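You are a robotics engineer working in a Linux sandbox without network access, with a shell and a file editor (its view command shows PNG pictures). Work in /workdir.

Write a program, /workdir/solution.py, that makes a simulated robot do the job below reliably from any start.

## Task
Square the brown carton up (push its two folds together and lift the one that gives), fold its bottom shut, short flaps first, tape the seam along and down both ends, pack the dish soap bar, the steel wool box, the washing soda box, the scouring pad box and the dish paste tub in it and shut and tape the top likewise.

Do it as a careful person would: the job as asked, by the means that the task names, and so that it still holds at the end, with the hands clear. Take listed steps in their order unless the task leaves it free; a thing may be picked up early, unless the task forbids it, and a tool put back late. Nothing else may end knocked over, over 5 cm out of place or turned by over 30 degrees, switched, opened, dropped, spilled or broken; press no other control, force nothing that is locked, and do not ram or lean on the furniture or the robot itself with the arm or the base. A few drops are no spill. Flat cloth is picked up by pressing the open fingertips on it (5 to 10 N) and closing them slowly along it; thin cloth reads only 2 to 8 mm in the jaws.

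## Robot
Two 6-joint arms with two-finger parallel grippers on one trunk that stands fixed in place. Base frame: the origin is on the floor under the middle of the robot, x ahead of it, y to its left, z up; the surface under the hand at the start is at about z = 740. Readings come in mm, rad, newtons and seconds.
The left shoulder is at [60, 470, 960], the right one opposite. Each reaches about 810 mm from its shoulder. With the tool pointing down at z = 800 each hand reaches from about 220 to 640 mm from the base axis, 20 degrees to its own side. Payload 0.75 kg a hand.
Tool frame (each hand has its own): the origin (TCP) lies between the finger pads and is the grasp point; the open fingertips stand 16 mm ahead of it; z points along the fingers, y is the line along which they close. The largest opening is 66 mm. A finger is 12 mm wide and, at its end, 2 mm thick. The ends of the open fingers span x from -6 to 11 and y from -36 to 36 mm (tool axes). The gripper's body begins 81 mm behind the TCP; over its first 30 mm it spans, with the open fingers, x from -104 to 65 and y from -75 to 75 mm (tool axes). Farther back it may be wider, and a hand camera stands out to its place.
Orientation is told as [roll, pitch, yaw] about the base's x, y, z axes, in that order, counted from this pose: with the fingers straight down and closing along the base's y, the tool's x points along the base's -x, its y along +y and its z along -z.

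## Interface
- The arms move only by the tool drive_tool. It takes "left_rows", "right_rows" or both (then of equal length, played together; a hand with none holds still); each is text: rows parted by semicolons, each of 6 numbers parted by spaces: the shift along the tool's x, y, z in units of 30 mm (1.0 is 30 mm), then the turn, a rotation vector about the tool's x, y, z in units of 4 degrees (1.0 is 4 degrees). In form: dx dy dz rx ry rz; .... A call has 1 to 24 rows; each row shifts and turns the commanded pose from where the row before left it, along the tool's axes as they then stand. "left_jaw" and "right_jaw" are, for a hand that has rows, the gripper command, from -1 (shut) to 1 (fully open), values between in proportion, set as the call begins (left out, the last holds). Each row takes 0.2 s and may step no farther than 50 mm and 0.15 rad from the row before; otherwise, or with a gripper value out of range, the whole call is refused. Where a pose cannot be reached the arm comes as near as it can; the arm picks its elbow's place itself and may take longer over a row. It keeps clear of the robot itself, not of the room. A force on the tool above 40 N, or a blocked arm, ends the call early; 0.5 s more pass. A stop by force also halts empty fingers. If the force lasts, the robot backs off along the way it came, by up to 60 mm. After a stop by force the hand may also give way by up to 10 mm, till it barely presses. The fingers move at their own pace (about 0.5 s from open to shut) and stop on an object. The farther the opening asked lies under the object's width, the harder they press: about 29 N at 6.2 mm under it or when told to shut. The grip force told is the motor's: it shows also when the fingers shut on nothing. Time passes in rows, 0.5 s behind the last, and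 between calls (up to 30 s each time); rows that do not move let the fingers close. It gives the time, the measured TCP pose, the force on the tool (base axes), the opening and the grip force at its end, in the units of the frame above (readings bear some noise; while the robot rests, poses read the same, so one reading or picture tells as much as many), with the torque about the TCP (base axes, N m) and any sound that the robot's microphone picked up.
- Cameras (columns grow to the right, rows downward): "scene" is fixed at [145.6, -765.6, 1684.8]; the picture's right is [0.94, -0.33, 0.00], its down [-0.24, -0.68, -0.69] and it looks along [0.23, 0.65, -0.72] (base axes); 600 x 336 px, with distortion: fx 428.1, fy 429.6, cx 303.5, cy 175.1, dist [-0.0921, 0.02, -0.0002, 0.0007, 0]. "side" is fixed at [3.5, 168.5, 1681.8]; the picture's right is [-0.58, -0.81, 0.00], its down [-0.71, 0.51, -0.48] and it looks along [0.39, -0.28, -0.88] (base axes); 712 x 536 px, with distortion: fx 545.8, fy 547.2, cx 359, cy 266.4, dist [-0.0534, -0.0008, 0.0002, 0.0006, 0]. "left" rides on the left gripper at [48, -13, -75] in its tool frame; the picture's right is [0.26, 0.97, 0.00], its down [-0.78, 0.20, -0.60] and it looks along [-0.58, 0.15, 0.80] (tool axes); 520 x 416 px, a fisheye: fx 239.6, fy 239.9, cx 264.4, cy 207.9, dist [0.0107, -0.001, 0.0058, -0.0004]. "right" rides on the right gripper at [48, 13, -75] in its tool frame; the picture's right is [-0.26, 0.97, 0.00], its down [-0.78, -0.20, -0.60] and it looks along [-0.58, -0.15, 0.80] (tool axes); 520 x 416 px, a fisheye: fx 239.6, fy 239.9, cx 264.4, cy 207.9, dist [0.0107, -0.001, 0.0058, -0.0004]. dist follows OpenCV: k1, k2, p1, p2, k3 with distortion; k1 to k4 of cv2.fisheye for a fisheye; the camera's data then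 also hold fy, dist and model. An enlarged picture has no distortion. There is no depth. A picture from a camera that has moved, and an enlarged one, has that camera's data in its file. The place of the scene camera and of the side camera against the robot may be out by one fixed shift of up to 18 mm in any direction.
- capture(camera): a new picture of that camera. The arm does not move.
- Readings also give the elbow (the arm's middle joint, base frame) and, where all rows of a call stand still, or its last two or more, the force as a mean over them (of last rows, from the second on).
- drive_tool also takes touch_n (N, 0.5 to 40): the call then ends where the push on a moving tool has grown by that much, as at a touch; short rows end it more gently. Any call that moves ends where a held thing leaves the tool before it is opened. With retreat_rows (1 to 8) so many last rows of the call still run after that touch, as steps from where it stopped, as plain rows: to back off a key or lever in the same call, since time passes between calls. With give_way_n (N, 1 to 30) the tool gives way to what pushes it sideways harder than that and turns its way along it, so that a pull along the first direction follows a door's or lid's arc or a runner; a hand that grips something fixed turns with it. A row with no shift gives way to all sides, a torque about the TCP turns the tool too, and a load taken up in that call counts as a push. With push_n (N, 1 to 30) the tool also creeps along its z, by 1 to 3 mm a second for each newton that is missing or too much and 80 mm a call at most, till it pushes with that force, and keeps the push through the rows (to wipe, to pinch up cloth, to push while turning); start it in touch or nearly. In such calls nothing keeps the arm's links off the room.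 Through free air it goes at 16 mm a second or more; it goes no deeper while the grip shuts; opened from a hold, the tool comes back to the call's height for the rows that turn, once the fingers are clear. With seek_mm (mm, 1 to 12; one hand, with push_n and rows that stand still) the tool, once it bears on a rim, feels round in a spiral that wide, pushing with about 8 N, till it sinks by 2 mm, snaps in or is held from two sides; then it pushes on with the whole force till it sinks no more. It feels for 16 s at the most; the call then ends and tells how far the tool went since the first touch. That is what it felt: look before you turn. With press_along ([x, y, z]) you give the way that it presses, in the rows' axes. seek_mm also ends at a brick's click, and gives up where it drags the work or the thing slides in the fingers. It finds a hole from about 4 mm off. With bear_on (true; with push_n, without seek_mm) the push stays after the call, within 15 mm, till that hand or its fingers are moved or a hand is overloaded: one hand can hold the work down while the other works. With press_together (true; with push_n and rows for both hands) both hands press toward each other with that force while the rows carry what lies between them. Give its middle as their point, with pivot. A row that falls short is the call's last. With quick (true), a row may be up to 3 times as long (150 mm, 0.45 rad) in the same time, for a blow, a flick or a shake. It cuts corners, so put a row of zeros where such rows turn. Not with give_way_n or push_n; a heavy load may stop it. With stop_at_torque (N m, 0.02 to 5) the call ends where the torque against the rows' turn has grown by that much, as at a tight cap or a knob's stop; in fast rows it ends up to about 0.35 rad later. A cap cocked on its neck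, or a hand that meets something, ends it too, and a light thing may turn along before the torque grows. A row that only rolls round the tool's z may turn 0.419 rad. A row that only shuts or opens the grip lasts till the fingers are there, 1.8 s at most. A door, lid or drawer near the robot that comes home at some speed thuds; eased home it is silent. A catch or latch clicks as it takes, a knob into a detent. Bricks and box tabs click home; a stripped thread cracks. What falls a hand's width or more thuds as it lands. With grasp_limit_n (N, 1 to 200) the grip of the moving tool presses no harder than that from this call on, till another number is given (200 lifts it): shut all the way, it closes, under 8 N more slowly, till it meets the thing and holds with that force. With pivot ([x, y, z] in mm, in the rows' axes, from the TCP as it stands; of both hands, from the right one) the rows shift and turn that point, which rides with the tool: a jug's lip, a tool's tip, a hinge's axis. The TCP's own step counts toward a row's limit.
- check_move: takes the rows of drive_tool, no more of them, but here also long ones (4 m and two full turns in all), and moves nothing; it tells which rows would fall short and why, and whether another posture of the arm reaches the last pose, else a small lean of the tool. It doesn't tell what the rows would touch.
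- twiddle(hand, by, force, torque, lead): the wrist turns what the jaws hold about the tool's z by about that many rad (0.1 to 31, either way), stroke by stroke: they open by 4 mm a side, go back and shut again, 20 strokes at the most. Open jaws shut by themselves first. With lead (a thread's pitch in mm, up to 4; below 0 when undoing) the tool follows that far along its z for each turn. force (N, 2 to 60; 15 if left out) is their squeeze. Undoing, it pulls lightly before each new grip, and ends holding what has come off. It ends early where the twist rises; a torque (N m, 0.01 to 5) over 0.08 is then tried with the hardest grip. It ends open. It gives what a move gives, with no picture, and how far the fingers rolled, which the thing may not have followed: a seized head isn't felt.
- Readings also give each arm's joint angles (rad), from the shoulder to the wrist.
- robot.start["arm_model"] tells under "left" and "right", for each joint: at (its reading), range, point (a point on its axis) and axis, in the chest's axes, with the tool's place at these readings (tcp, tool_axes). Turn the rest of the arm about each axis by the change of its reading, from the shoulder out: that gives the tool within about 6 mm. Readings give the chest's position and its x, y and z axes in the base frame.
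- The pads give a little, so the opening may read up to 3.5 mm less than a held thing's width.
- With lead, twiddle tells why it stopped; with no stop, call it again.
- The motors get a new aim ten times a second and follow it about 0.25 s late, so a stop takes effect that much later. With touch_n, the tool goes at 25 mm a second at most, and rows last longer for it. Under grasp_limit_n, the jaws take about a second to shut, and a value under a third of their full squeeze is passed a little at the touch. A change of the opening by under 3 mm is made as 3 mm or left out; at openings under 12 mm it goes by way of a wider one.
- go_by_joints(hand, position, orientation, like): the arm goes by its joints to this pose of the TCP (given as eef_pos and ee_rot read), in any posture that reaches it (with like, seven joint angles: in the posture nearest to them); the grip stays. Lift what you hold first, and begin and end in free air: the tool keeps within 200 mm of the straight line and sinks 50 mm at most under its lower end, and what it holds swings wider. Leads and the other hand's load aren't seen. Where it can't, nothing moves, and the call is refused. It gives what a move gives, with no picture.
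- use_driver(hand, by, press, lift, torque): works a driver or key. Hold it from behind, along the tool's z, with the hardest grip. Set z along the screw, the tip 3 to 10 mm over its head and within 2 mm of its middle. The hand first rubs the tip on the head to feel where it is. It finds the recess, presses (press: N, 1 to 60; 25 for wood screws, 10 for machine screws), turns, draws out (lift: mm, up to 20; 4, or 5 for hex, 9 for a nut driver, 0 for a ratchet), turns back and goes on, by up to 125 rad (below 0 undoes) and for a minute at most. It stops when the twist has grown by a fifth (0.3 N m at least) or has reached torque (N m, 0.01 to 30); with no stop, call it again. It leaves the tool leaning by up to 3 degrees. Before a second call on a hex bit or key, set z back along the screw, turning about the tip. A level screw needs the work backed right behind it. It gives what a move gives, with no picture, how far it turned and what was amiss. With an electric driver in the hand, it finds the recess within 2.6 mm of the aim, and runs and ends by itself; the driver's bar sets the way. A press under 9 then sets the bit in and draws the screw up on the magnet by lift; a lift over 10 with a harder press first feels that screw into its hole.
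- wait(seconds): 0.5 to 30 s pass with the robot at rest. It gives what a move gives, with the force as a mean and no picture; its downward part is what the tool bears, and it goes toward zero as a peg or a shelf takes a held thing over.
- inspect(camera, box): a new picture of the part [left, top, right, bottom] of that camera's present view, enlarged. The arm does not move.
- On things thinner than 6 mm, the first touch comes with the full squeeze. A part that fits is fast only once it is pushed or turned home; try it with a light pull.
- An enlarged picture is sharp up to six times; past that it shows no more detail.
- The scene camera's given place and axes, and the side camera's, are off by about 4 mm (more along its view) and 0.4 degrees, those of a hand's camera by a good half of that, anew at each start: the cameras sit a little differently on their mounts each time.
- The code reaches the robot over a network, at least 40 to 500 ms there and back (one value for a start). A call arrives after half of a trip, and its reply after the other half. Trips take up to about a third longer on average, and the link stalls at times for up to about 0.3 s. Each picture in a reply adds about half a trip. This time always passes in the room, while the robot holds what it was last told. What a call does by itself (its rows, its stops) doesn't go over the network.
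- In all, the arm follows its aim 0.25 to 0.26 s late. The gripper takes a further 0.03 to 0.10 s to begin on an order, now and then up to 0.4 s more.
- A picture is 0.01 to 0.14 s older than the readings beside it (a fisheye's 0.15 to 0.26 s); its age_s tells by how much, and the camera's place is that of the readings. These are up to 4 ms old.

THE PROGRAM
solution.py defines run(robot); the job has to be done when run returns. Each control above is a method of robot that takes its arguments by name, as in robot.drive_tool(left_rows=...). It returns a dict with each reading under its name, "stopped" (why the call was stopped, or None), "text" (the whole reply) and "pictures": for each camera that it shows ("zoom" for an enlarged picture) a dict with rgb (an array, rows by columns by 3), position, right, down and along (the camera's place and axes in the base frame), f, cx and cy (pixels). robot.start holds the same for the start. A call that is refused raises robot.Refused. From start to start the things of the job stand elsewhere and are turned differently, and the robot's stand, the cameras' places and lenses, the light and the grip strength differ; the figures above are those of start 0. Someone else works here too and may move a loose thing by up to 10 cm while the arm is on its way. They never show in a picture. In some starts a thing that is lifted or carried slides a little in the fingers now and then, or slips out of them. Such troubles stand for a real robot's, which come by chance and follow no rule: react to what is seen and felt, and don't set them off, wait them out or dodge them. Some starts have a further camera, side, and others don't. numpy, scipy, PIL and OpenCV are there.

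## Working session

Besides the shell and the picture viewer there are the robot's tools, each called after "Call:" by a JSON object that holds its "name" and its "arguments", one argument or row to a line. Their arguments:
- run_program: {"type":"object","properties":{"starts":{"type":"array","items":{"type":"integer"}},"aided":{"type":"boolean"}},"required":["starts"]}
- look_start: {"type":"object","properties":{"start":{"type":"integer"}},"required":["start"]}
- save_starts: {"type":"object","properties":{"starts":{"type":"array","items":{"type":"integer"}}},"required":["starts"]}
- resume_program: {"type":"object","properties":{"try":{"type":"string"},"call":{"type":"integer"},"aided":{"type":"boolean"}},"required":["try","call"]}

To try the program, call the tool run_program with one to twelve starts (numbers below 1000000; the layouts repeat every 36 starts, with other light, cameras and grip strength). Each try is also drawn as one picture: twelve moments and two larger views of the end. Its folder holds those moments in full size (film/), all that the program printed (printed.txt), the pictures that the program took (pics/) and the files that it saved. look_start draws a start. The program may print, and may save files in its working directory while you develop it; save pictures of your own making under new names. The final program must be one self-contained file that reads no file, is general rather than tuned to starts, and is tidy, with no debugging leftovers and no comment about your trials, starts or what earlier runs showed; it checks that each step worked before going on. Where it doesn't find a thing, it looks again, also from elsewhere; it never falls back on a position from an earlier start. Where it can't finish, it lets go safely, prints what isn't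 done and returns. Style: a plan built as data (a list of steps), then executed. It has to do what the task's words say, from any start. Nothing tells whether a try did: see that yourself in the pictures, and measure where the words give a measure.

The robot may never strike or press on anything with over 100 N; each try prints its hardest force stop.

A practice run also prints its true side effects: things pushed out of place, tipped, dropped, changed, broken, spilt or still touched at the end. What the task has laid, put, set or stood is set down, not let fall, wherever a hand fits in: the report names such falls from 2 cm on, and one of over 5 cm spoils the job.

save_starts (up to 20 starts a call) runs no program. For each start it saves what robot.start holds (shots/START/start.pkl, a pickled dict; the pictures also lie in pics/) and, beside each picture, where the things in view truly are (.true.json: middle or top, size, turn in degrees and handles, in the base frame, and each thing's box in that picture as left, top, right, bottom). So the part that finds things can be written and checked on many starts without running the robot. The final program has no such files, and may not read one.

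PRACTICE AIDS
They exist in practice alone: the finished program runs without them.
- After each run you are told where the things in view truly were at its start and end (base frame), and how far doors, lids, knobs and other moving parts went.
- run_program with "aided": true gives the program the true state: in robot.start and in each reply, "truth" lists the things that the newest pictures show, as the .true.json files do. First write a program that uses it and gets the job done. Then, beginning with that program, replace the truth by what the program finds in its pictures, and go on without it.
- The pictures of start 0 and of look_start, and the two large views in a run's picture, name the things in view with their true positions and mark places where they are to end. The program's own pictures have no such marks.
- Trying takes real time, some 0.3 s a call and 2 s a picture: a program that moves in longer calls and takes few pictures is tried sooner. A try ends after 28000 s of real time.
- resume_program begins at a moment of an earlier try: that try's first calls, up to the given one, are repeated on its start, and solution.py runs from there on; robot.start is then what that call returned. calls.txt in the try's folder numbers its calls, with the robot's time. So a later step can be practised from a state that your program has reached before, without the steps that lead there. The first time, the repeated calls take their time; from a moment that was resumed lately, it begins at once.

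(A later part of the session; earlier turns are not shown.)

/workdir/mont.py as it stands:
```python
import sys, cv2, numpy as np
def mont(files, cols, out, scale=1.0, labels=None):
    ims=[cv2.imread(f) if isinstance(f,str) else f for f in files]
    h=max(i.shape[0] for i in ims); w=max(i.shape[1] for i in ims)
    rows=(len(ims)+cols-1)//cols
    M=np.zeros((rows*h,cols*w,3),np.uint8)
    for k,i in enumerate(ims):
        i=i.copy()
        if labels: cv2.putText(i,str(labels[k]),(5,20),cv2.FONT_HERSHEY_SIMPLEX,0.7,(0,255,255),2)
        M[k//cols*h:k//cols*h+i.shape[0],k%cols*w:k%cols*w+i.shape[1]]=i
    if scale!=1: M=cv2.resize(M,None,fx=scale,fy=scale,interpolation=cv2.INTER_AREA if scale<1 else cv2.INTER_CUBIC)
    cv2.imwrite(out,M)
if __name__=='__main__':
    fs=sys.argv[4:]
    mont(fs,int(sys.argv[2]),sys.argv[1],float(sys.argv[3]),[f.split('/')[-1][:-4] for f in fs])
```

```bash
cd /workdir && cat src/m_job.py
```

```text
# ---------------------------------------------------------------- the carton
# The carton is a Spot headed along its seam, toward its left end; its across points to the near side.

PLUS_EDGE, MINUS_EDGE = vec(9, 0, 16), vec(-3, 0, 16)  # the two corners of a fingertip
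TAPING_YAW = 145                                       # at this heading the right arm can follow the whole seam


class Job:
    """What is known about the table as the work goes on."""

    def __init__(self, robot):
        self.rig = Rig(robot)
        self.eyes = Eyes(self.rig)
        self.box = self.hinge = self.gun = self.gun_home = self.held = None
        self.flaps = UPRIGHT
        self.goods = {}

    def beside_goods(self, yaw, gap, nearest, x=None):
        """A place for the carton that leaves the gap to the goods on the table."""
        spot = Spot(vec(x or self.eyes.table_near + 110, nearest), yaw)
        corners = np.concatenate([np.zeros((0, 3))] + [corners_of(solids(good.shape(), at)) for good, at in self.goods.items()])
        while (abs(spot.local(corners)[:, :2]) < vec(HALF_LENGTH, HALF_WIDTH) + gap).all(1).any():
            spot = Spot(spot.centre + 3 * Y, yaw)
        return spot

    def station(self, yaw):
        return Spot(self.beside_goods(TAPING_YAW, 25, 30).centre, yaw)

    def see_box(self, guess, flaps, hands=HANDS):
        self.box, self.flaps = self.eyes.standing(guess, self.hinge, flaps, hands)

    def lane(self):
        """The carton's seam, headed the way the tape is laid; its across points to the far side."""
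        return Spot(self.box.centre, self.box.yaw - 180)

    def note(self, tag, **where):
        pass


def survey(job):
    job.box, job.gun = job.eyes.survey()
    job.gun_home = job.gun
    job.goods = job.eyes.goods(GOODS, solids(lying_carton(2), job.box) + solids(gun_bulk(), job.gun))
    job.rig.park()


def slide_box(job, goal, top, newtons):
    """Slide the carton to the goal under a fingertip of each hand."""
    rig, start = job.rig, job.box

    def press(share, lift, force=0):
        def stage(side):
            here, ahead = (start.toward(goal, part).at(side * 88, 0, top + lift) for part in (share, share + 0.1))
            drag = 0.35 * capped(ahead - here, 1) * (share > 0)
            return way(here, pointing(-50 * side, 62), force * (drag - Z))
        return stage

    rig.both(press(0, 120), press(0, 25), jaws={"left": 0, "right": 0})
    rig.both(press(0, 2), press(0, -2, newtons), step=10, hold=1)
    rig.both(*[press(share, -2, newtons) for share in np.linspace(0.1, 1, 6)], step=10, hold=2)
    rig.both(press(1, 10), press(1, 60), step=20)


def line_up(job):
    """Bring the flat carton to where both hands can get at its folds."""
    goal = Spot(vec(408, job.eyes.table_left - 202), 90)
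    for _ in range(4):
        if job.box.near(goal, 8, 3):
            return
        slide_box(job, goal, TABLE + 10, 8)
        job.box = job.eyes.flat_carton(goal)
    raise Trouble("the flat carton could not be lined up")


def square_up(job):
    """Push the folds together, lift the one that gives, and bend the creases past square so that they stay."""
    rig, flat = job.rig, job.box

    def leaning(degrees):
        return tool_frame(flat.along * sin(degrees) - Z * cos(degrees), flat.across)

    def left(s, lift=0, lean=22):
        return way(flat.at(s, 0, TABLE + 12 * sin(lean) - 3 + lift), leaning(-lean), point=PLUS_EDGE)

    def right(s, lift=0):
        return way(flat.at(s, 0, TABLE + 12 * sin(26) - 3 + lift), leaning(26), point=MINUS_EDGE)

    def raised(angle, down):
        """Both hands with the short walls at that angle, while the carton slides to the right."""
        s = 167 - 60 * min(1, (angle - 15) / 70)
        foot = flat.at(s, 0, TABLE + 3.5)
        corner = flat.at(s - 200 - 142 * cos(angle), 0, TABLE + 3.5 + 142 * sin(angle))
        bite = np.interp(angle, [15, 45, 90], [12, 8, 5])
        return (left(s - bite, 0, np.interp(angle, [35, 75], [22, 42])),
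                way(corner + bite * unit(foot - corner) - down * Z, leaning(np.interp(angle, [35, 90], [26, 35])),
                    point=MINUS_EDGE))

    def on_top(angle, down):
        return way(flat.at(-47 - 140 * cos(angle), 0, TABLE + 7 + 140 * sin(angle) - down), leaning(-28), point=MINUS_EDGE)

    rig.move([left(180, 160), left(180, 60)], [right(-178, 160), right(-178, 60)], jaws={"left": 50, "right": 50})
    rig.move([left(180)], [right(-178)], step=10, hold=1)
    rig.move([left(160)], [right(-163)], step=5, hold=1)
    rig.move([left(156), left(153)], [right(-159, 20), right(-154, 32)], step=5, hold=1)
    job.note("opened")
    stages = [raised(angle, np.interp(angle, [70, 88], [0, 18])) for angle in (20, 28, 36, 44, 52, 60, 68, 76, 82, 88)]
    rig.move(*zip(*stages), step=8)
    rig.go("right", raised(90, 30)[1], step=8)
    job.note("up")
    foot = rig.aim("left")
    rig.go("left", shifted(foot, 40 * flat.along + 15 * Z), shifted(foot, 150 * flat.along + 100 * Z), step=15)
    rig.go("left", way(flat.at(240, 0, 960), leaning(-28)), on_top(96, -60), on_top(96, -10))
    rig.go("left", on_top(96, 22), step=8)
    corner = raised(94, 0)[1]
    rig.go("right", shifted(corner, -12 * Z), shifted(corner, 25 * Z - 15 * flat.along), step=8)
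    rig.go("right", shifted(corner, 110 * Z - 160 * flat.along))
    rig.go("left", *[on_top(*stage) for stage in ((100, 22), (110, 20), (116, 18), (124, 14), (132, 11), (138, 10))], step=6)
    job.note("over")
    rig.wait(12)
    rig.go("left", *[on_top(*stage) for stage in ((130, 4), (120, 2), (110, 0), (100, -4), (94, -10), (100, -30))], step=8)
    rig.go("left", on_top(120, -110))
    job.box, fold = job.eyes.tube(Spot(flat.at(5, 0, 0), flat.yaw))


def stand_bottom_up(job):
    """Pinch the upper bottom flap of the lying tube, and swing it up till the tube stands."""
    rig, start, goal = job.rig, job.box, job.station(90)
    aside = np.clip(60 - start.centre[1], -40, 20)

    def pinching(share, lift=0, back=0):
        spot, rolled = start.toward(goal, share), 90 * share
        swung = turn(spot.along, rolled)
        middle = spot.at(0, 0, TABLE + HALF_WIDTH * cos(rolled) + HALF_HEIGHT * sin(rolled) + lift)
        dip = 20 * (1 - share)
        R = swung @ tool_frame(heading(spot.yaw - 118) * cos(dip) - Z * sin(dip), Z)
        return way(middle + swung @ (aside * spot.along + 96 * spot.across + 71.75 * Z) - back * R[:, 2], R)

    rig.go("left", shifted(pinching(0, 0, 50), 110 * Z), pinching(0, 0, 45), jaw=36)
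    rig.settle("left")
    rig.go("left", pinching(0), step=10)
    rig.settle("left")
    rig.grip("left", 0)
    job.note("pinched")
    rig.go("left", pinching(0, 18), *[pinching(share, 18) for share in np.linspace(0.1, 1, 10)], step=14, spin=5)
    rig.go("left", pinching(1, 4), pinching(1, -4), step=6, hold=1)
    rig.grip("left", 36)
    rig.go("left", pinching(1, 50, 15), step=15)
    job.hinge = ON_FLAPS
    job.see_box(goal, UPRIGHT)


def on_flap(hinge, out, R, angle, reach, bite=0, newtons=0):
    """A waypoint with the fingertips on the outside of a flap at that angle, that far from its hinge."""
    normal = out * cos(angle) + Z * sin(angle)
    return way(hinge + reach * (Z * cos(angle) - out * sin(angle)) + (3 - bite) * normal, R, -newtons * normal)


def on_short_flap(job, side, angle, bite=0, newtons=0, reach=36, t=0):
    out, lean = side * job.box.along, np.interp(angle, [60, 120], [25, 10])
    return on_flap(job.box.at(side * 101.75, t, job.hinge - BOARD), out,
                   tool_frame(-Z * cos(lean) - out * sin(lean), job.box.along), angle, reach, bite, newtons)


def push_short_flaps_level(job, t=0):
    def pushing(angle, bite=0, newtons=0, reach=36):
        return lambda side: on_short_flap(job, side, angle, bite, newtons, reach, t)

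    job.rig.both(pushing(0, -30, reach=110), pushing(0, -15), jaws={"left": 0, "right": 0})
    job.rig.settle(*HANDS)
    job.rig.both(pushing(0), pushing(15, 0, 3), *[pushing(angle, 0, 4) for angle in (30, 45, 60, 75, 90)], step=8, hold=1)


def fold_short_flaps(job):
    """Push both short flaps well past level, so that they spring back only to level."""
    def pushing(angle, bite=0, newtons=0):
        return lambda side: on_short_flap(job, side, angle, bite, newtons)

    push_short_flaps_level(job)
    job.rig.both(*[pushing(angle, 0, 4) for angle in (105, 120, 135)], pushing(140, 4, 10), step=8, hold=1)
    job.note("over")
    job.rig.wait(12)
    job.rig.both(*[pushing(angle, -4) for angle in (120, 100, 80)], pushing(70, -90), step=12)
    job.see_box(job.box, (0, 89, 0, 89))


def fold_short_flaps_on_goods(job):
    """Only the left flap has room to go past level; the right one is held down till the near long flap traps it."""
    rig, box = job.rig, job.box

    def near_flap(angle, bite=0, newtons=0, reach=54):
        return on_flap(box.at(60, 71.75, job.hinge), box.across, pointing(box.yaw - 180, 55), angle, reach, bite, newtons)

    push_short_flaps_level(job, -25)
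    rig.go("right", on_short_flap(job, -1, 102, 2, 18, t=-25), step=8, hold=1)
    rig.go("left", *[on_short_flap(job, 1, angle, 0, 4, t=-25) for angle in (105, 120, 135)],
           on_short_flap(job, 1, 142, 3, 8, t=-25), step=8, hold=1)
    job.note("over")
    rig.wait(12)
    rig.go("left", *[on_short_flap(job, 1, angle, -4, t=-25) for angle in (120, 100, 80)],
           on_short_flap(job, 1, 70, -100, t=-25), step=12)
    rig.go("left", near_flap(0, -30, reach=115), near_flap(0, -18))
    rig.settle("left")
    job.note("behind")
    rig.go("left", near_flap(0), *[near_flap(angle, 0, 6) for angle in (15, 30, 45, 60, 75, 88)], step=8, hold=1)
    job.note("trapped")
    rig.wait(6)
    rig.move([near_flap(60, -8), near_flap(45, -80)],
             [on_short_flap(job, -1, 80, -4, t=-25), on_short_flap(job, -1, 70, -100, t=-25)], step=15)
    job.see_box(box, (0, 88, 50, 88))


def take_far_flap(job, goal):
    """The left hand pinches the far long flap and takes the carton to the goal by it."""
    rig, start = job.rig, job.box

    def pinching(share, z):
        spot = start.toward(goal, share)
        return way(spot.at(30, -71.75, job.hinge + z), tool_frame(-0.45 * spot.along - Z, -spot.across))

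    rig.go("left", pinching(0, 95), jaw=36)
    rig.settle("left")
    rig.go("left", pinching(0, 40), step=15)
    rig.settle("left")
    rig.grip("left", 0)
    rig.go("left", *[pinching(share, 41) for share in np.linspace(0.1, 1, 10)], step=14, hold=1)
    rig.settle("left")
    job.box = goal
    job.note("turned")


def let_flap_go(job):
    p, R, _ = job.rig.aim("left")
    job.rig.go("left", (p, R, NO_PUSH), jaw=36, hold=2)
    job.rig.shift("left", -65 * R[:, 2])


def bring_box(job, goal):
    for _ in range(3):
        if job.box.near(goal, 14, 6):
            return
        take_far_flap(job, goal)
        let_flap_go(job)
        job.see_box(goal, job.flaps)
    raise Trouble("the carton could not be put in place")


def on_lid(job, s, t, lift, newtons=0):
    lane = job.lane()
    return way(lane.at(s, t, job.hinge + lift), on_edge(lane.yaw - 80, 45, -1), -newtons * Z)


def fold_long_flaps(job):
    """Turn the carton for taping and fold its long flaps. The left hand ends up holding both down."""
    rig = job.rig

    def pushing(hand, angle, bite=0, newtons=0, reach=54):
        lane, side = job.lane(), SIDES[hand]
        R = on_lid(job, 0, 0, 0)[1] if hand == "left" else pointing(lane.yaw + 90, 45)
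        return on_flap(lane.at(5 + 35 * side, side * 71.75, job.hinge), side * lane.across, R, angle, reach, bite, newtons)

    def fold(hand, start):
        rig.go(hand, pushing(hand, 0, -50, reach=120), pushing(hand, start, -15), jaw=0)
        rig.settle(hand)
        rig.go(hand, pushing(hand, start), *[pushing(hand, angle, 0, 7) for angle in np.arange(start + 12, 80, 13)],
               pushing(hand, 90, 0, 20), step=7, hold=1)
        job.note(hand + " folded")

    near = job.flaps[2]
    take_far_flap(job, job.station(TAPING_YAW))
    p, R, _ = rig.aim("left")
    rig.go("left", way(p + R @ TIP - 3 * Z, R, -10 * Z), hold=1)
    fold("right", max(0, near - 10))
    job.box = Spot(job.box.centre + job.box.across * (rig.lag("left") @ job.box.across), job.box.yaw)
    let_flap_go(job)
    job.see_box(job.box, (0, 90, 90, 90), ["left"])
    fold("left", 0)
    rig.go("left", on_lid(job, 40, 17, 7), on_lid(job, 42, -9, 9), on_lid(job, 42, -9, 2, 20), step=8, hold=1)
    rig.go("right", pushing("right", 90, -14), pushing("right", 60, -90), step=15)
    job.note("held")
    job.see_box(job.box, SHUT, ["right"])
    if min(job.flaps[0], job.flaps[2]) < 72:
        raise Trouble("the long flaps did not go down")


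def turn_over(job):
    """Squeeze the end walls between the fingertips, lift the carton and roll it half a turn."""
    rig = job.rig
    for _ in range(3):
        if job.box.near(job.station(90), 25, 12):
            break
        slide_box(job, job.station(90), ON_FLAPS + BOARD, 6)
        job.see_box(job.station(90), SHUT)
    start, goal = job.box, job.beside_goods(90, 18, 10)

    def squeezing(share, lift, gap=-2, newtons=10):
        spot = start.toward(goal, share)

        def stage(side):
            R = on_edge(spot.yaw, 30)
            if side > 0:
                R = pointing(spot.yaw - 180, 0) @ about_z(np.radians(90 + 180 * share))
            return way(spot.at(side * (HALF_LENGTH + gap), 0, 828 + lift), R, -side * newtons * spot.along)
        return stage

    rig.both(squeezing(0, 130, 40, 0), squeezing(0, 0, 15, 0), jaws={"left": 50, "right": 0})
    rig.settle(*HANDS)
    rig.both(squeezing(0, 0, 2, 0), squeezing(0, 0), step=5, hold=1)
    job.note("squeezed")
    rig.both(squeezing(0, 40), step=10)
    job.note("lifted")
    rig.both(*[squeezing(share, 40) for share in np.linspace(0.1, 0.5, 5)], hold=1)
    job.note("half")
    rig.both(*[squeezing(share, 40) for share in np.linspace(0.6, 1, 5)], hold=3)
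    job.note("rolled")
    rig.both(squeezing(1, 8), squeezing(1, -2), step=6, hold=1)
    job.note("set")
    rig.both(squeezing(1, 0, 10, 0), squeezing(1, 20, 40, 0), squeezing(1, 150, 60, 0), step=20)
    job.hinge = ON_BOTTOM
    job.see_box(goal, UPRIGHT)
```

```bash
cd /workdir && cat src/n_gun.py src/o_pack.py src/z_plan.py
```

```text
# ---------------------------------------------------------------- the tape gun

END_GRIP, MID_GRIP = -165, -113                        # places along the handle


def on_handle(gun, s, dip, lift=0):
    return way(gun.at(s, HANDLE_SIDE, 768 + lift), pointing(gun.yaw, dip))


def see_gun(job, guess, hand="right"):
    job.gun = job.eyes.gun(guess, hand, job.hinge + 110 if job.hinge else 860)


def drag(rig, hand, touch, slide, R, newtons):
    """Press a fingertip on a thing's top and slide the thing over the table."""
    back = 110 * Z - 60 * unit(at_height(R[:, 2], 0))
    rig.go(hand, way(touch + back, R), way(touch + 25 * Z, R), jaw=0)
    rig.settle(hand)
    rig.go(hand, way(touch + 3 * Z, R), way(touch - 2 * Z, R, -newtons * Z), step=6, hold=1)
    rig.go(hand, way(touch - 2 * Z + slide, R, newtons * (0.5 * unit(slide) - Z)), step=6, hold=1)
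    rig.go(hand, way(touch + slide + 20 * Z, R), way(touch + slide + back, R), step=20)


def drag_gun(job, goal):
    """The left hand drags the gun by its hub, if it reaches that far."""
    arm, slide = job.rig.arms["left"], goal.centre - job.gun.centre
    offset = max((at_height(gun.centre - arm.shoulder, 0) for gun in (job.gun, goal)), key=np.linalg.norm)
    touch = job.gun.at(0, 0, 797) - unit(offset) * np.clip(np.linalg.norm(offset) - 730, 0, 28)
    R = on_edge(bearing(offset), 46)
    if not all(arm.reaches(way(place, R), 588) for place in (touch, touch + slide)):
        return False
    job.rig.park("right")
    drag(job.rig, "left", touch, slide, R, 7)
    see_gun(job, goal, "left")
    job.rig.park("left")
    return True


def draw_gun_nearer(job):
    """Where the right hand cannot get round the handle, the left drags the gun toward it."""
    def beyond(gun):
        return np.hypot(*(gun.at(HANDLE_END, HANDLE_SIDE, 0) - job.rig.arms["right"].shoulder)[:2]) - 705

    for _ in range(3):
        goal = job.gun
        while beyond(goal) > 0:
            goal = Spot(goal.centre - (vec(4, 1, 0) if goal.centre[0] > 610 else 4 * Y), goal.yaw)
        if beyond(job.gun) < 15 or not drag_gun(job, goal):
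            return


def swing_handle(job, yaw):
    """Hook a finger round the end of the handle and swing the gun about its roll."""
    rig, gun, side = job.rig, job.gun, np.sign(job.gun.yaw - yaw)

    def hooked(angle, slack=0, lift=0):
        corner = Spot(gun.centre, angle).at(HANDLE_END, HANDLE_SIDE - 10 * side, 772 + lift)
        for ease in np.linspace(0, 1, 11):
            azimuth, dip = min(angle, 62) - 24 * ease, 48 - 16 * ease
            if side < 0:
                azimuth = min(angle, 70) - 20 * ease
            waypoint = way(corner + 12 * heading(azimuth if side > 0 else angle) + side * (31 - slack) * heading(azimuth + 90),
                           pointing(azimuth, dip))
            if rig.arms["right"].reaches(waypoint, 572 + 16 * ease):
                break
        return waypoint

    rig.go("right", shifted(hooked(gun.yaw, 10), vec(-40, -40, 110)), hooked(gun.yaw, 10, 35), jaw=66)
    rig.settle("right")
    rig.go("right", hooked(gun.yaw, 10), step=10)
    rig.go("right", *[hooked(angle) for angle in np.linspace(gun.yaw, yaw, 6)], step=8, hold=1)
    job.note("swung", at=gun.at(-60, 0, 780))
    rig.go("right", hooked(yaw, 15), shifted(hooked(yaw, 15), vec(-25, -25, 90)), step=20)
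    see_gun(job, Spot(gun.centre, yaw))


def take_handle(job, s, dip):
    rig, gun = job.rig, job.gun
    rig.go("right", shifted(on_handle(gun, s, dip), 130 * Z - 50 * gun.along), on_handle(gun, s, dip, 35), jaw=56)
    rig.settle("right")
    rig.go("right", on_handle(gun, s, dip), step=10)
    rig.settle("right")
    rig.grip("right", 0)
    job.note("gripped", at=gun.at(-60, 0, 780))


def let_handle_go(job):
    p, R, _ = job.rig.aim("right")
    job.rig.go("right", (p, R, NO_PUSH), jaw=56, hold=2)
    job.rig.go("right", (p + 45 * Z - 15 * R[:, 2], R, NO_PUSH), (p + 120 * Z - 60 * R[:, 2], R, NO_PUSH), step=20)


def handle_dip(job, gun, s):
    """The steepest dip at which the right hand reaches that place on the handle, if any."""
    return next((dip for dip in range(48, 35, -2) if job.rig.arms["right"].reaches(on_handle(gun, s, dip), 580)), None)


def slide_gun(job, goal):
    """Take the gun by the end of its handle and slide it over the table."""
    start = job.gun
    take_handle(job, END_GRIP, handle_dip(job, start, END_GRIP))
    stages = [start.toward(goal, share) for share in np.linspace(0.25, 1, 4)]
    job.rig.go("right", *[on_handle(gun, END_GRIP, handle_dip(job, gun, END_GRIP) or 36, 2) for gun in stages],
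               step=8, spin=3, hold=1)
    let_handle_go(job)
    see_gun(job, goal)


def lay_gun_ready(job):
    """Bring the gun to lie so that the right hand can take the middle of its handle."""
    arm = job.rig.arms["right"]
    see_gun(job, job.gun)
    for _ in range(6):
        gun = job.gun
        if gun.yaw < 72 and arm.reaches(on_handle(gun, MID_GRIP, 47), 578):
            return
        if gun.yaw < 72 and handle_dip(job, gun, END_GRIP):
            while not arm.reaches(on_handle(gun, MID_GRIP, 47), 566):
                gun = Spot(gun.at(-4, 0, 0), gun.yaw)
            slide_gun(job, gun)
        else:
            swing_handle(job, min(62, gun.yaw - 8))
    raise Trouble("the tape gun could not be brought within reach")


def make_gun_ready(job):
    lay_gun_ready(job)
    job.rig.park()


def take_gun(job):
    """Lift the gun by its handle and let it swing plumb between the fingers."""
    rig = job.rig
    lay_gun_ready(job)
    take_handle(job, MID_GRIP, 47)
    gun, hanging = job.gun, job.lane().at(200, -105, job.hinge + 175)
    grip, pivot = gun.at(MID_GRIP, HANDLE_SIDE, 0), gun.local(rig.tip("right", TIP - 3 * Z))
    rig.go("right", way(grip + 880 * Z, pointing(gun.yaw, 47), 3 * Z),
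           way(grip + 990 * Z - 20 * gun.along, pointing(gun.yaw - 5, 42), 5 * Z),
           way(hanging, pointing(job.box.yaw - 90, 24), 5 * Z), step=10, spin=3, hold=3)
    rig.grip("right", 0, grasp_limit_n=14)
    rig.wait(1.5)
    rig.grip("right", 0, grasp_limit_n=200)
    R = rig.pose("right")[1]
    down = unit(R.T @ -Z * [1, 0, 1])
    axes = np.c_[down, Y, np.cross(down, Y)]
    job.held = job.eyes.held_gun(TIP - 3 * Z - axes @ vec(pivot[0], HANDLE_SIDE, pivot[2]), axes)
    job.note("plumb", at=hanging - 100 * Z)


def rolling(job, s, z, lean, forward=0, up=0):
    """A waypoint with the held gun's roller on the lane, the handle leaning forward and the roller pushing so."""
    lane, (origin, axes) = job.lane(), job.held
    along = -Z * cos(lean) - lane.along * sin(lean)
    R = np.c_[along, np.cross(lane.across, along), lane.across] @ axes.T
    p, R, push = way(lane.at(s, 0, job.hinge + z), R, forward * lane.along + (up + 1) * Z, origin + axes @ ROLLER)
    return p, R, push + wrench(R, origin + axes @ GUN_WEIGHT_AT, 5 * Z)


def tape_seam(job):
    """Roll the gun up the near end wall, along the seam and down the far end wall, and tear the tape off."""
    rig = job.rig

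    def roll(*stages, step=5):
        """Tells how many rips of unrolling tape were heard."""
        rig.sounds = ""
        rig.go("right", *[rolling(job, *stage) for stage in stages], step=step, spin=3, hold=2)
        job.note("roll %d %d" % stages[-1][:2], at=job.lane().at(stages[-1][0], 0, job.hinge + 50), size=400)
        return rig.sounds.count("rip")

    def along_wall(end, lean, first, last):
        for newtons in (6, 8, 10):
            pressed = end * (120 - 2 * newtons)
            roll((end * 135, first, lean), (end * 120, first, lean), (pressed, first, lean, -end * newtons), step=7)
            if roll((pressed, last, lean, -end * newtons, -2 * end)):
                return

    rig.go("right", shifted(rig.aim("right"), 75 * Z), rolling(job, -60, 35, 5), rolling(job, -140, 25, 5), step=15, spin=3)
    along_wall(-1, 5, -55, -15)
    roll((-112, 0, 6, 4, 2), (-110, 11, 7, 2), (-98, 15, 8, 2, -4), (-85, 14, 10, 2, -7), step=4)
    roll((-30, 14, 10, 2, -7))
    rig.go("left", on_lid(job, 42, -9, 12), on_lid(job, -20, 48, 12), on_lid(job, -20, 50, 2, 22), step=10, hold=1)
    roll((30, 14, 25, 2, -7), (85, 14, 40, 2, -7), (112, 14, 45, 2, -5), step=6)
    roll((135, 10, 60))
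    along_wall(1, 82, -10, -58)
    roll((150, -50, 55), (200, -20, 20), step=8)
    roll((225, 10, 10), step=8)
    rig.go("left", on_lid(job, -20, 50, 20), on_lid(job, -20, 150, 120), step=20)
    rig.park("left")
    job.flaps = SHUT


def lay_gun_down(job):
    """Stand the gun on its roller and let it lean over till it lies where it was taken."""
    rig, gun = job.rig, job.gun
    origin, axes = job.held
    length = np.linalg.norm((origin + axes @ ROLLER - TIP) * [1, 0, 1])
    hang = np.degrees(np.arctan2(axes[2, 0], axes[0, 0]))

    def lowering(ahead, height, dip, carried):
        return way(gun.at(MID_GRIP + ahead, HANDLE_SIDE, height), pointing(gun.yaw, dip), carried * Z)

    def leaning(tilt):
        return TABLE + 10 + length * cos(tilt) + 25 * sin(tilt)

    rig.go("right", lowering(-20, TABLE + length + 70, hang, 5), lowering(35, TABLE + length + 45, hang - 22, 5), step=12, spin=3)
    job.note("tilted", at=gun.at(-20, 0, 850))
    rig.go("right", lowering(45, leaning(24), hang - 20, 4), step=6, spin=3, hold=1)
    job.note("standing", at=gun.at(-20, 0, 850))
    rig.go("right", lowering(0, leaning(42), 10, 3), step=6, spin=3, hold=1)
    job.note("leaning", at=gun.at(-20, 0, 850))
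    rig.go("right", lowering(0, 850, 28, 3), lowering(0, 800, 42, 3), lowering(0, 768, 47, 1), step=7, spin=3, hold=2)
    job.note("lying", at=gun.at(-20, 0, 800))
    let_handle_go(job)
    job.held = None
    see_gun(job, gun)


def put_gun_back(job):
    """Slide and swing the lying gun back to where it was found."""
    home = job.gun_home
    for _ in range(3):
        gun = job.gun
        back = Spot(home.centre, gun.yaw)
        goal = next((gun.toward(back, share) for share in np.linspace(1, 0, 11)
                     if handle_dip(job, gun.toward(back, share), END_GRIP)), gun)
        if gun.yaw < 75 and not gun.near(goal, 15, 90):
            slide_gun(job, goal)
        if abs(job.gun.yaw - home.yaw) > 10:
            swing_handle(job, home.yaw)
        if not job.gun.near(home, 25, 90):
            drag_gun(job, Spot(home.centre, job.gun.yaw))
        if job.gun.near(home, 28, 14):
            return job.rig.park()
    raise Trouble("the tape gun is not quite back in its place")


# ---------------------------------------------------------------- the goods
# The hand fits into the carton only near its middle, leaning back, with its fingers closing along the seam.

FLOOR = TABLE + 2 * BOARD
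CARRY_HEIGHT = 962


def grip_point(good):
    """How far beyond the middle of a good, and how far below its top, the fingers take it."""
    return (0, 14) if good.is_round else (good.size[0] / 2 - 14, 10)


def taking(good, spot, azimuth, lift=0):
    ahead, down = grip_point(good)
    return way(at_height(spot.centre, TABLE + good.size[2] - down + lift) + ahead * heading(azimuth),
               pointing(azimuth, 70 if good.is_round else 58))


def in_box(box, s, t, z, dip):
    return way(box.at(s, -t, z), pointing(box.yaw - 90, dip))


def place_for_packing(job):
    """Turn the carton so that the right hand reaches into it over a long wall."""
    bring_box(job, job.beside_goods(180, 40, 0, max(330, job.eyes.table_near + 88)))


def pick(job, good):
    """Take one of the goods off the table, drawing it nearer first if need be."""
    rig, arm = job.rig, job.rig.arms["right"]
    for _ in range(6):
        others = solids(standing_carton(job.hinge, UPRIGHT), job.box) + solids(gun_bulk(), job.gun)
        others += [solid for other, spot in job.goods.items() if other is not good for solid in solids(other.shape(), spot)]
        spot = job.eyes.good(good, job.goods[good], others) if good in job.goods else None
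        if not spot:
            job.goods.update(job.eyes.goods([good], others, 960))
            continue
        job.goods[good] = spot
        outward = bearing(spot.centre - arm.shoulder)
        azimuth = outward if good.is_round else outward + wrap(spot.yaw - outward - 10, 180) + 10
        nearer = next(mm for mm in range(0, 400, 5) if arm.reaches(shifted(taking(good, spot, azimuth, 30), -mm * heading(outward)), 578))
        if nearer:
            slide, top = -(nearer + 15) * heading(outward), at_height(spot.centre, TABLE + good.size[2] + 2)
            drag(rig, "right", top, slide, on_edge(outward, 48), 4)
            job.goods[good] = Spot(spot.centre + slide, spot.yaw)
            continue
        back = -45 * heading(outward)
        rig.go("right", shifted(taking(good, spot, azimuth, 100), back), taking(good, spot, azimuth, 25), jaw=66)
        rig.settle("right")
        rig.go("right", taking(good, spot, azimuth), step=8)
        rig.settle("right")
        rig.grip("right", 0)
        job.note("taken", at=spot.at(0, 0, 800))
        if abs(rig.opening("right") - good.size[1] + 1.5) < 5:
            rig.go("right", taking(good, spot, azimuth, 45), shifted(taking(good, spot, azimuth, 120), back), step=15)
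            del job.goods[good]
            return
        rig.grip("right", 66)
        rig.go("right", shifted(taking(good, spot, azimuth, 100), back))
    raise Trouble(f"the {good.name} could not be picked up")


def pack(job, good, s, below=None, end=0):
    """Set one of the goods down at s along the seam, on the floor or on another, and push it to an end (1 left, -1 right)."""
    rig = job.rig
    pick(job, good)
    job.see_box(job.box, job.flaps, ["left"])
    box, top = job.box, FLOOR + good.size[2] + (below.size[2] if below else 0)
    z = top - grip_point(good)[1]
    t, dip, entry = (31, 73, 76) if good.is_round else (46, 61, 68)
    outside, inside = in_box(box, s, -130, CARRY_HEIGHT, dip), in_box(box, s, t - 28, CARRY_HEIGHT, dip)
    rig.go("right", outside, inside, step=22, spin=6)
    rig.go("right", in_box(box, s, t - 24, 915, dip + 2), in_box(box, s, t - 6, 885, entry - 2), step=15, spin=4)
    rig.settle("right")
    job.note("over box")
    rig.go("right", in_box(box, s, t - 4, 850, entry), in_box(box, s, t, z + 15, dip), in_box(box, s, t, z, dip), step=8, spin=3, hold=1)
    job.note("down")
    rig.grip("right", min(66, good.size[1] + 12))
    if end:
        behind, ahead = s - end * (good.size[1] / 2 + 10), end * (97 - good.size[1] - 37)
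        rig.go("right", in_box(box, s, t, top + 10, dip), step=10, hold=1)
        rig.go("right", in_box(box, behind, t, top + 10, dip), jaw=0, step=10, hold=2)
        rig.go("right", in_box(box, behind, t, z + 2, dip), step=8, hold=1)
        job.note("behind")
        for share in (0.33, 0.67, 1):
            rig.go("right", in_box(box, behind + share * (ahead - behind), t, z + 2, dip), jaw=66 * share, step=5)
        job.note("pushed")
        s = ahead - 5 * end
    rig.go("right", in_box(box, s, t, z + 25, dip), in_box(box, s, t - 4, 860, entry), step=12)
    rig.go("right", in_box(box, s, t - 24, 915, dip + 2), in_box(box, s, t - 50, 950, dip), outside)


def place_for_closing(job):
    job.see_box(job.box, job.flaps)
    bring_box(job, Spot(vec(375, 10), 90))


# ---------------------------------------------------------------- the plan

PLAN = [
    ("look the table over", survey),
    ("line the flat carton up", line_up),
    ("draw the tape gun nearer", draw_gun_nearer),
    ("square the carton up", square_up),
    ("stand it bottom up", stand_bottom_up),
    ("fold the short bottom flaps", fold_short_flaps),
    ("lay the tape gun ready", make_gun_ready),
    ("fold the long bottom flaps", fold_long_flaps),
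    ("take the tape gun", take_gun),
    ("tape the bottom", tape_seam),
    ("lay the tape gun down", lay_gun_down),
    ("turn the carton over", turn_over),
    ("place it for packing", place_for_packing),
    ("pack the dish soap bar", pack, SOAP, 17, None, 1),
    ("pack the washing soda box", pack, SODA, -17, None, -1),
    ("pack the steel wool box", pack, WOOL, -10),
    ("pack the scouring pad box", pack, PADS, -17, WOOL, -1),
    ("pack the dish paste tub", pack, TUB, -5, WOOL),
    ("place the carton for closing", place_for_closing),
    ("fold the short top flaps", fold_short_flaps_on_goods),
    ("fold the long top flaps", fold_long_flaps),
    ("take the tape gun again", take_gun),
    ("tape the top", tape_seam),
    ("lay the tape gun down again", lay_gun_down),
    ("put the tape gun back", put_gun_back),
]
```

```bash
cd /workdir && cd runs/067_start20 && python3 ../../mont.py /workdir/v/m.png 4 0.55 170_n* 175_n* 177_n* 179_n* 181_n* 183_n* 185_n* 187_n* 189_n* 192_n* 194_n* 198_n* && cat calls.txt | tail -75 | cut -c1-150 | head -50
```

```text
152 308.0 s inspect
153 312.9 s drive_tool
154 317.7 s drive_tool
155 318.9 s drive_tool
156 320.9 s wait
157 322.1 s drive_tool
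158 322.2 s capture
159 322.4 s capture
160 322.9 s inspect
161 327.0 s drive_tool
162 330.8 s drive_tool
163 335.2 s drive_tool
164 335.7 s inspect
165 338.4 s drive_tool
166 338.4 s inspect
167 343.3 s drive_tool
168 343.4 s inspect
169 346.7 s drive_tool
170 346.8 s inspect
171 351.6 s drive_tool
172 355.6 s drive_tool
173 359.6 s drive_tool
174 363.6 s drive_tool
175 363.7 s inspect
176 368.1 s drive_tool
177 368.2 s inspect
178 373.6 s drive_tool
179 373.7 s inspect
180 376.8 s drive_tool
181 376.8 s inspect
182 380.3 s drive_tool
183 380.3 s inspect
184 382.0 s drive_tool
185 382.1 s inspect
186 385.8 s drive_tool
187 385.9 s inspect
188 387.5 s drive_tool
189 387.6 s inspect
190 391.5 s drive_tool
191 395.3 s drive_tool
192 395.3 s inspect
193 397.4 s drive_tool
194 397.5 s inspect
195 400.0 s drive_tool
196 402.6 s drive_tool
197 406.9 s drive_tool
198 407.0 s inspect
199 409.5 s drive_tool
200 409.5 s inspect
201 412.4 s drive_tool
```

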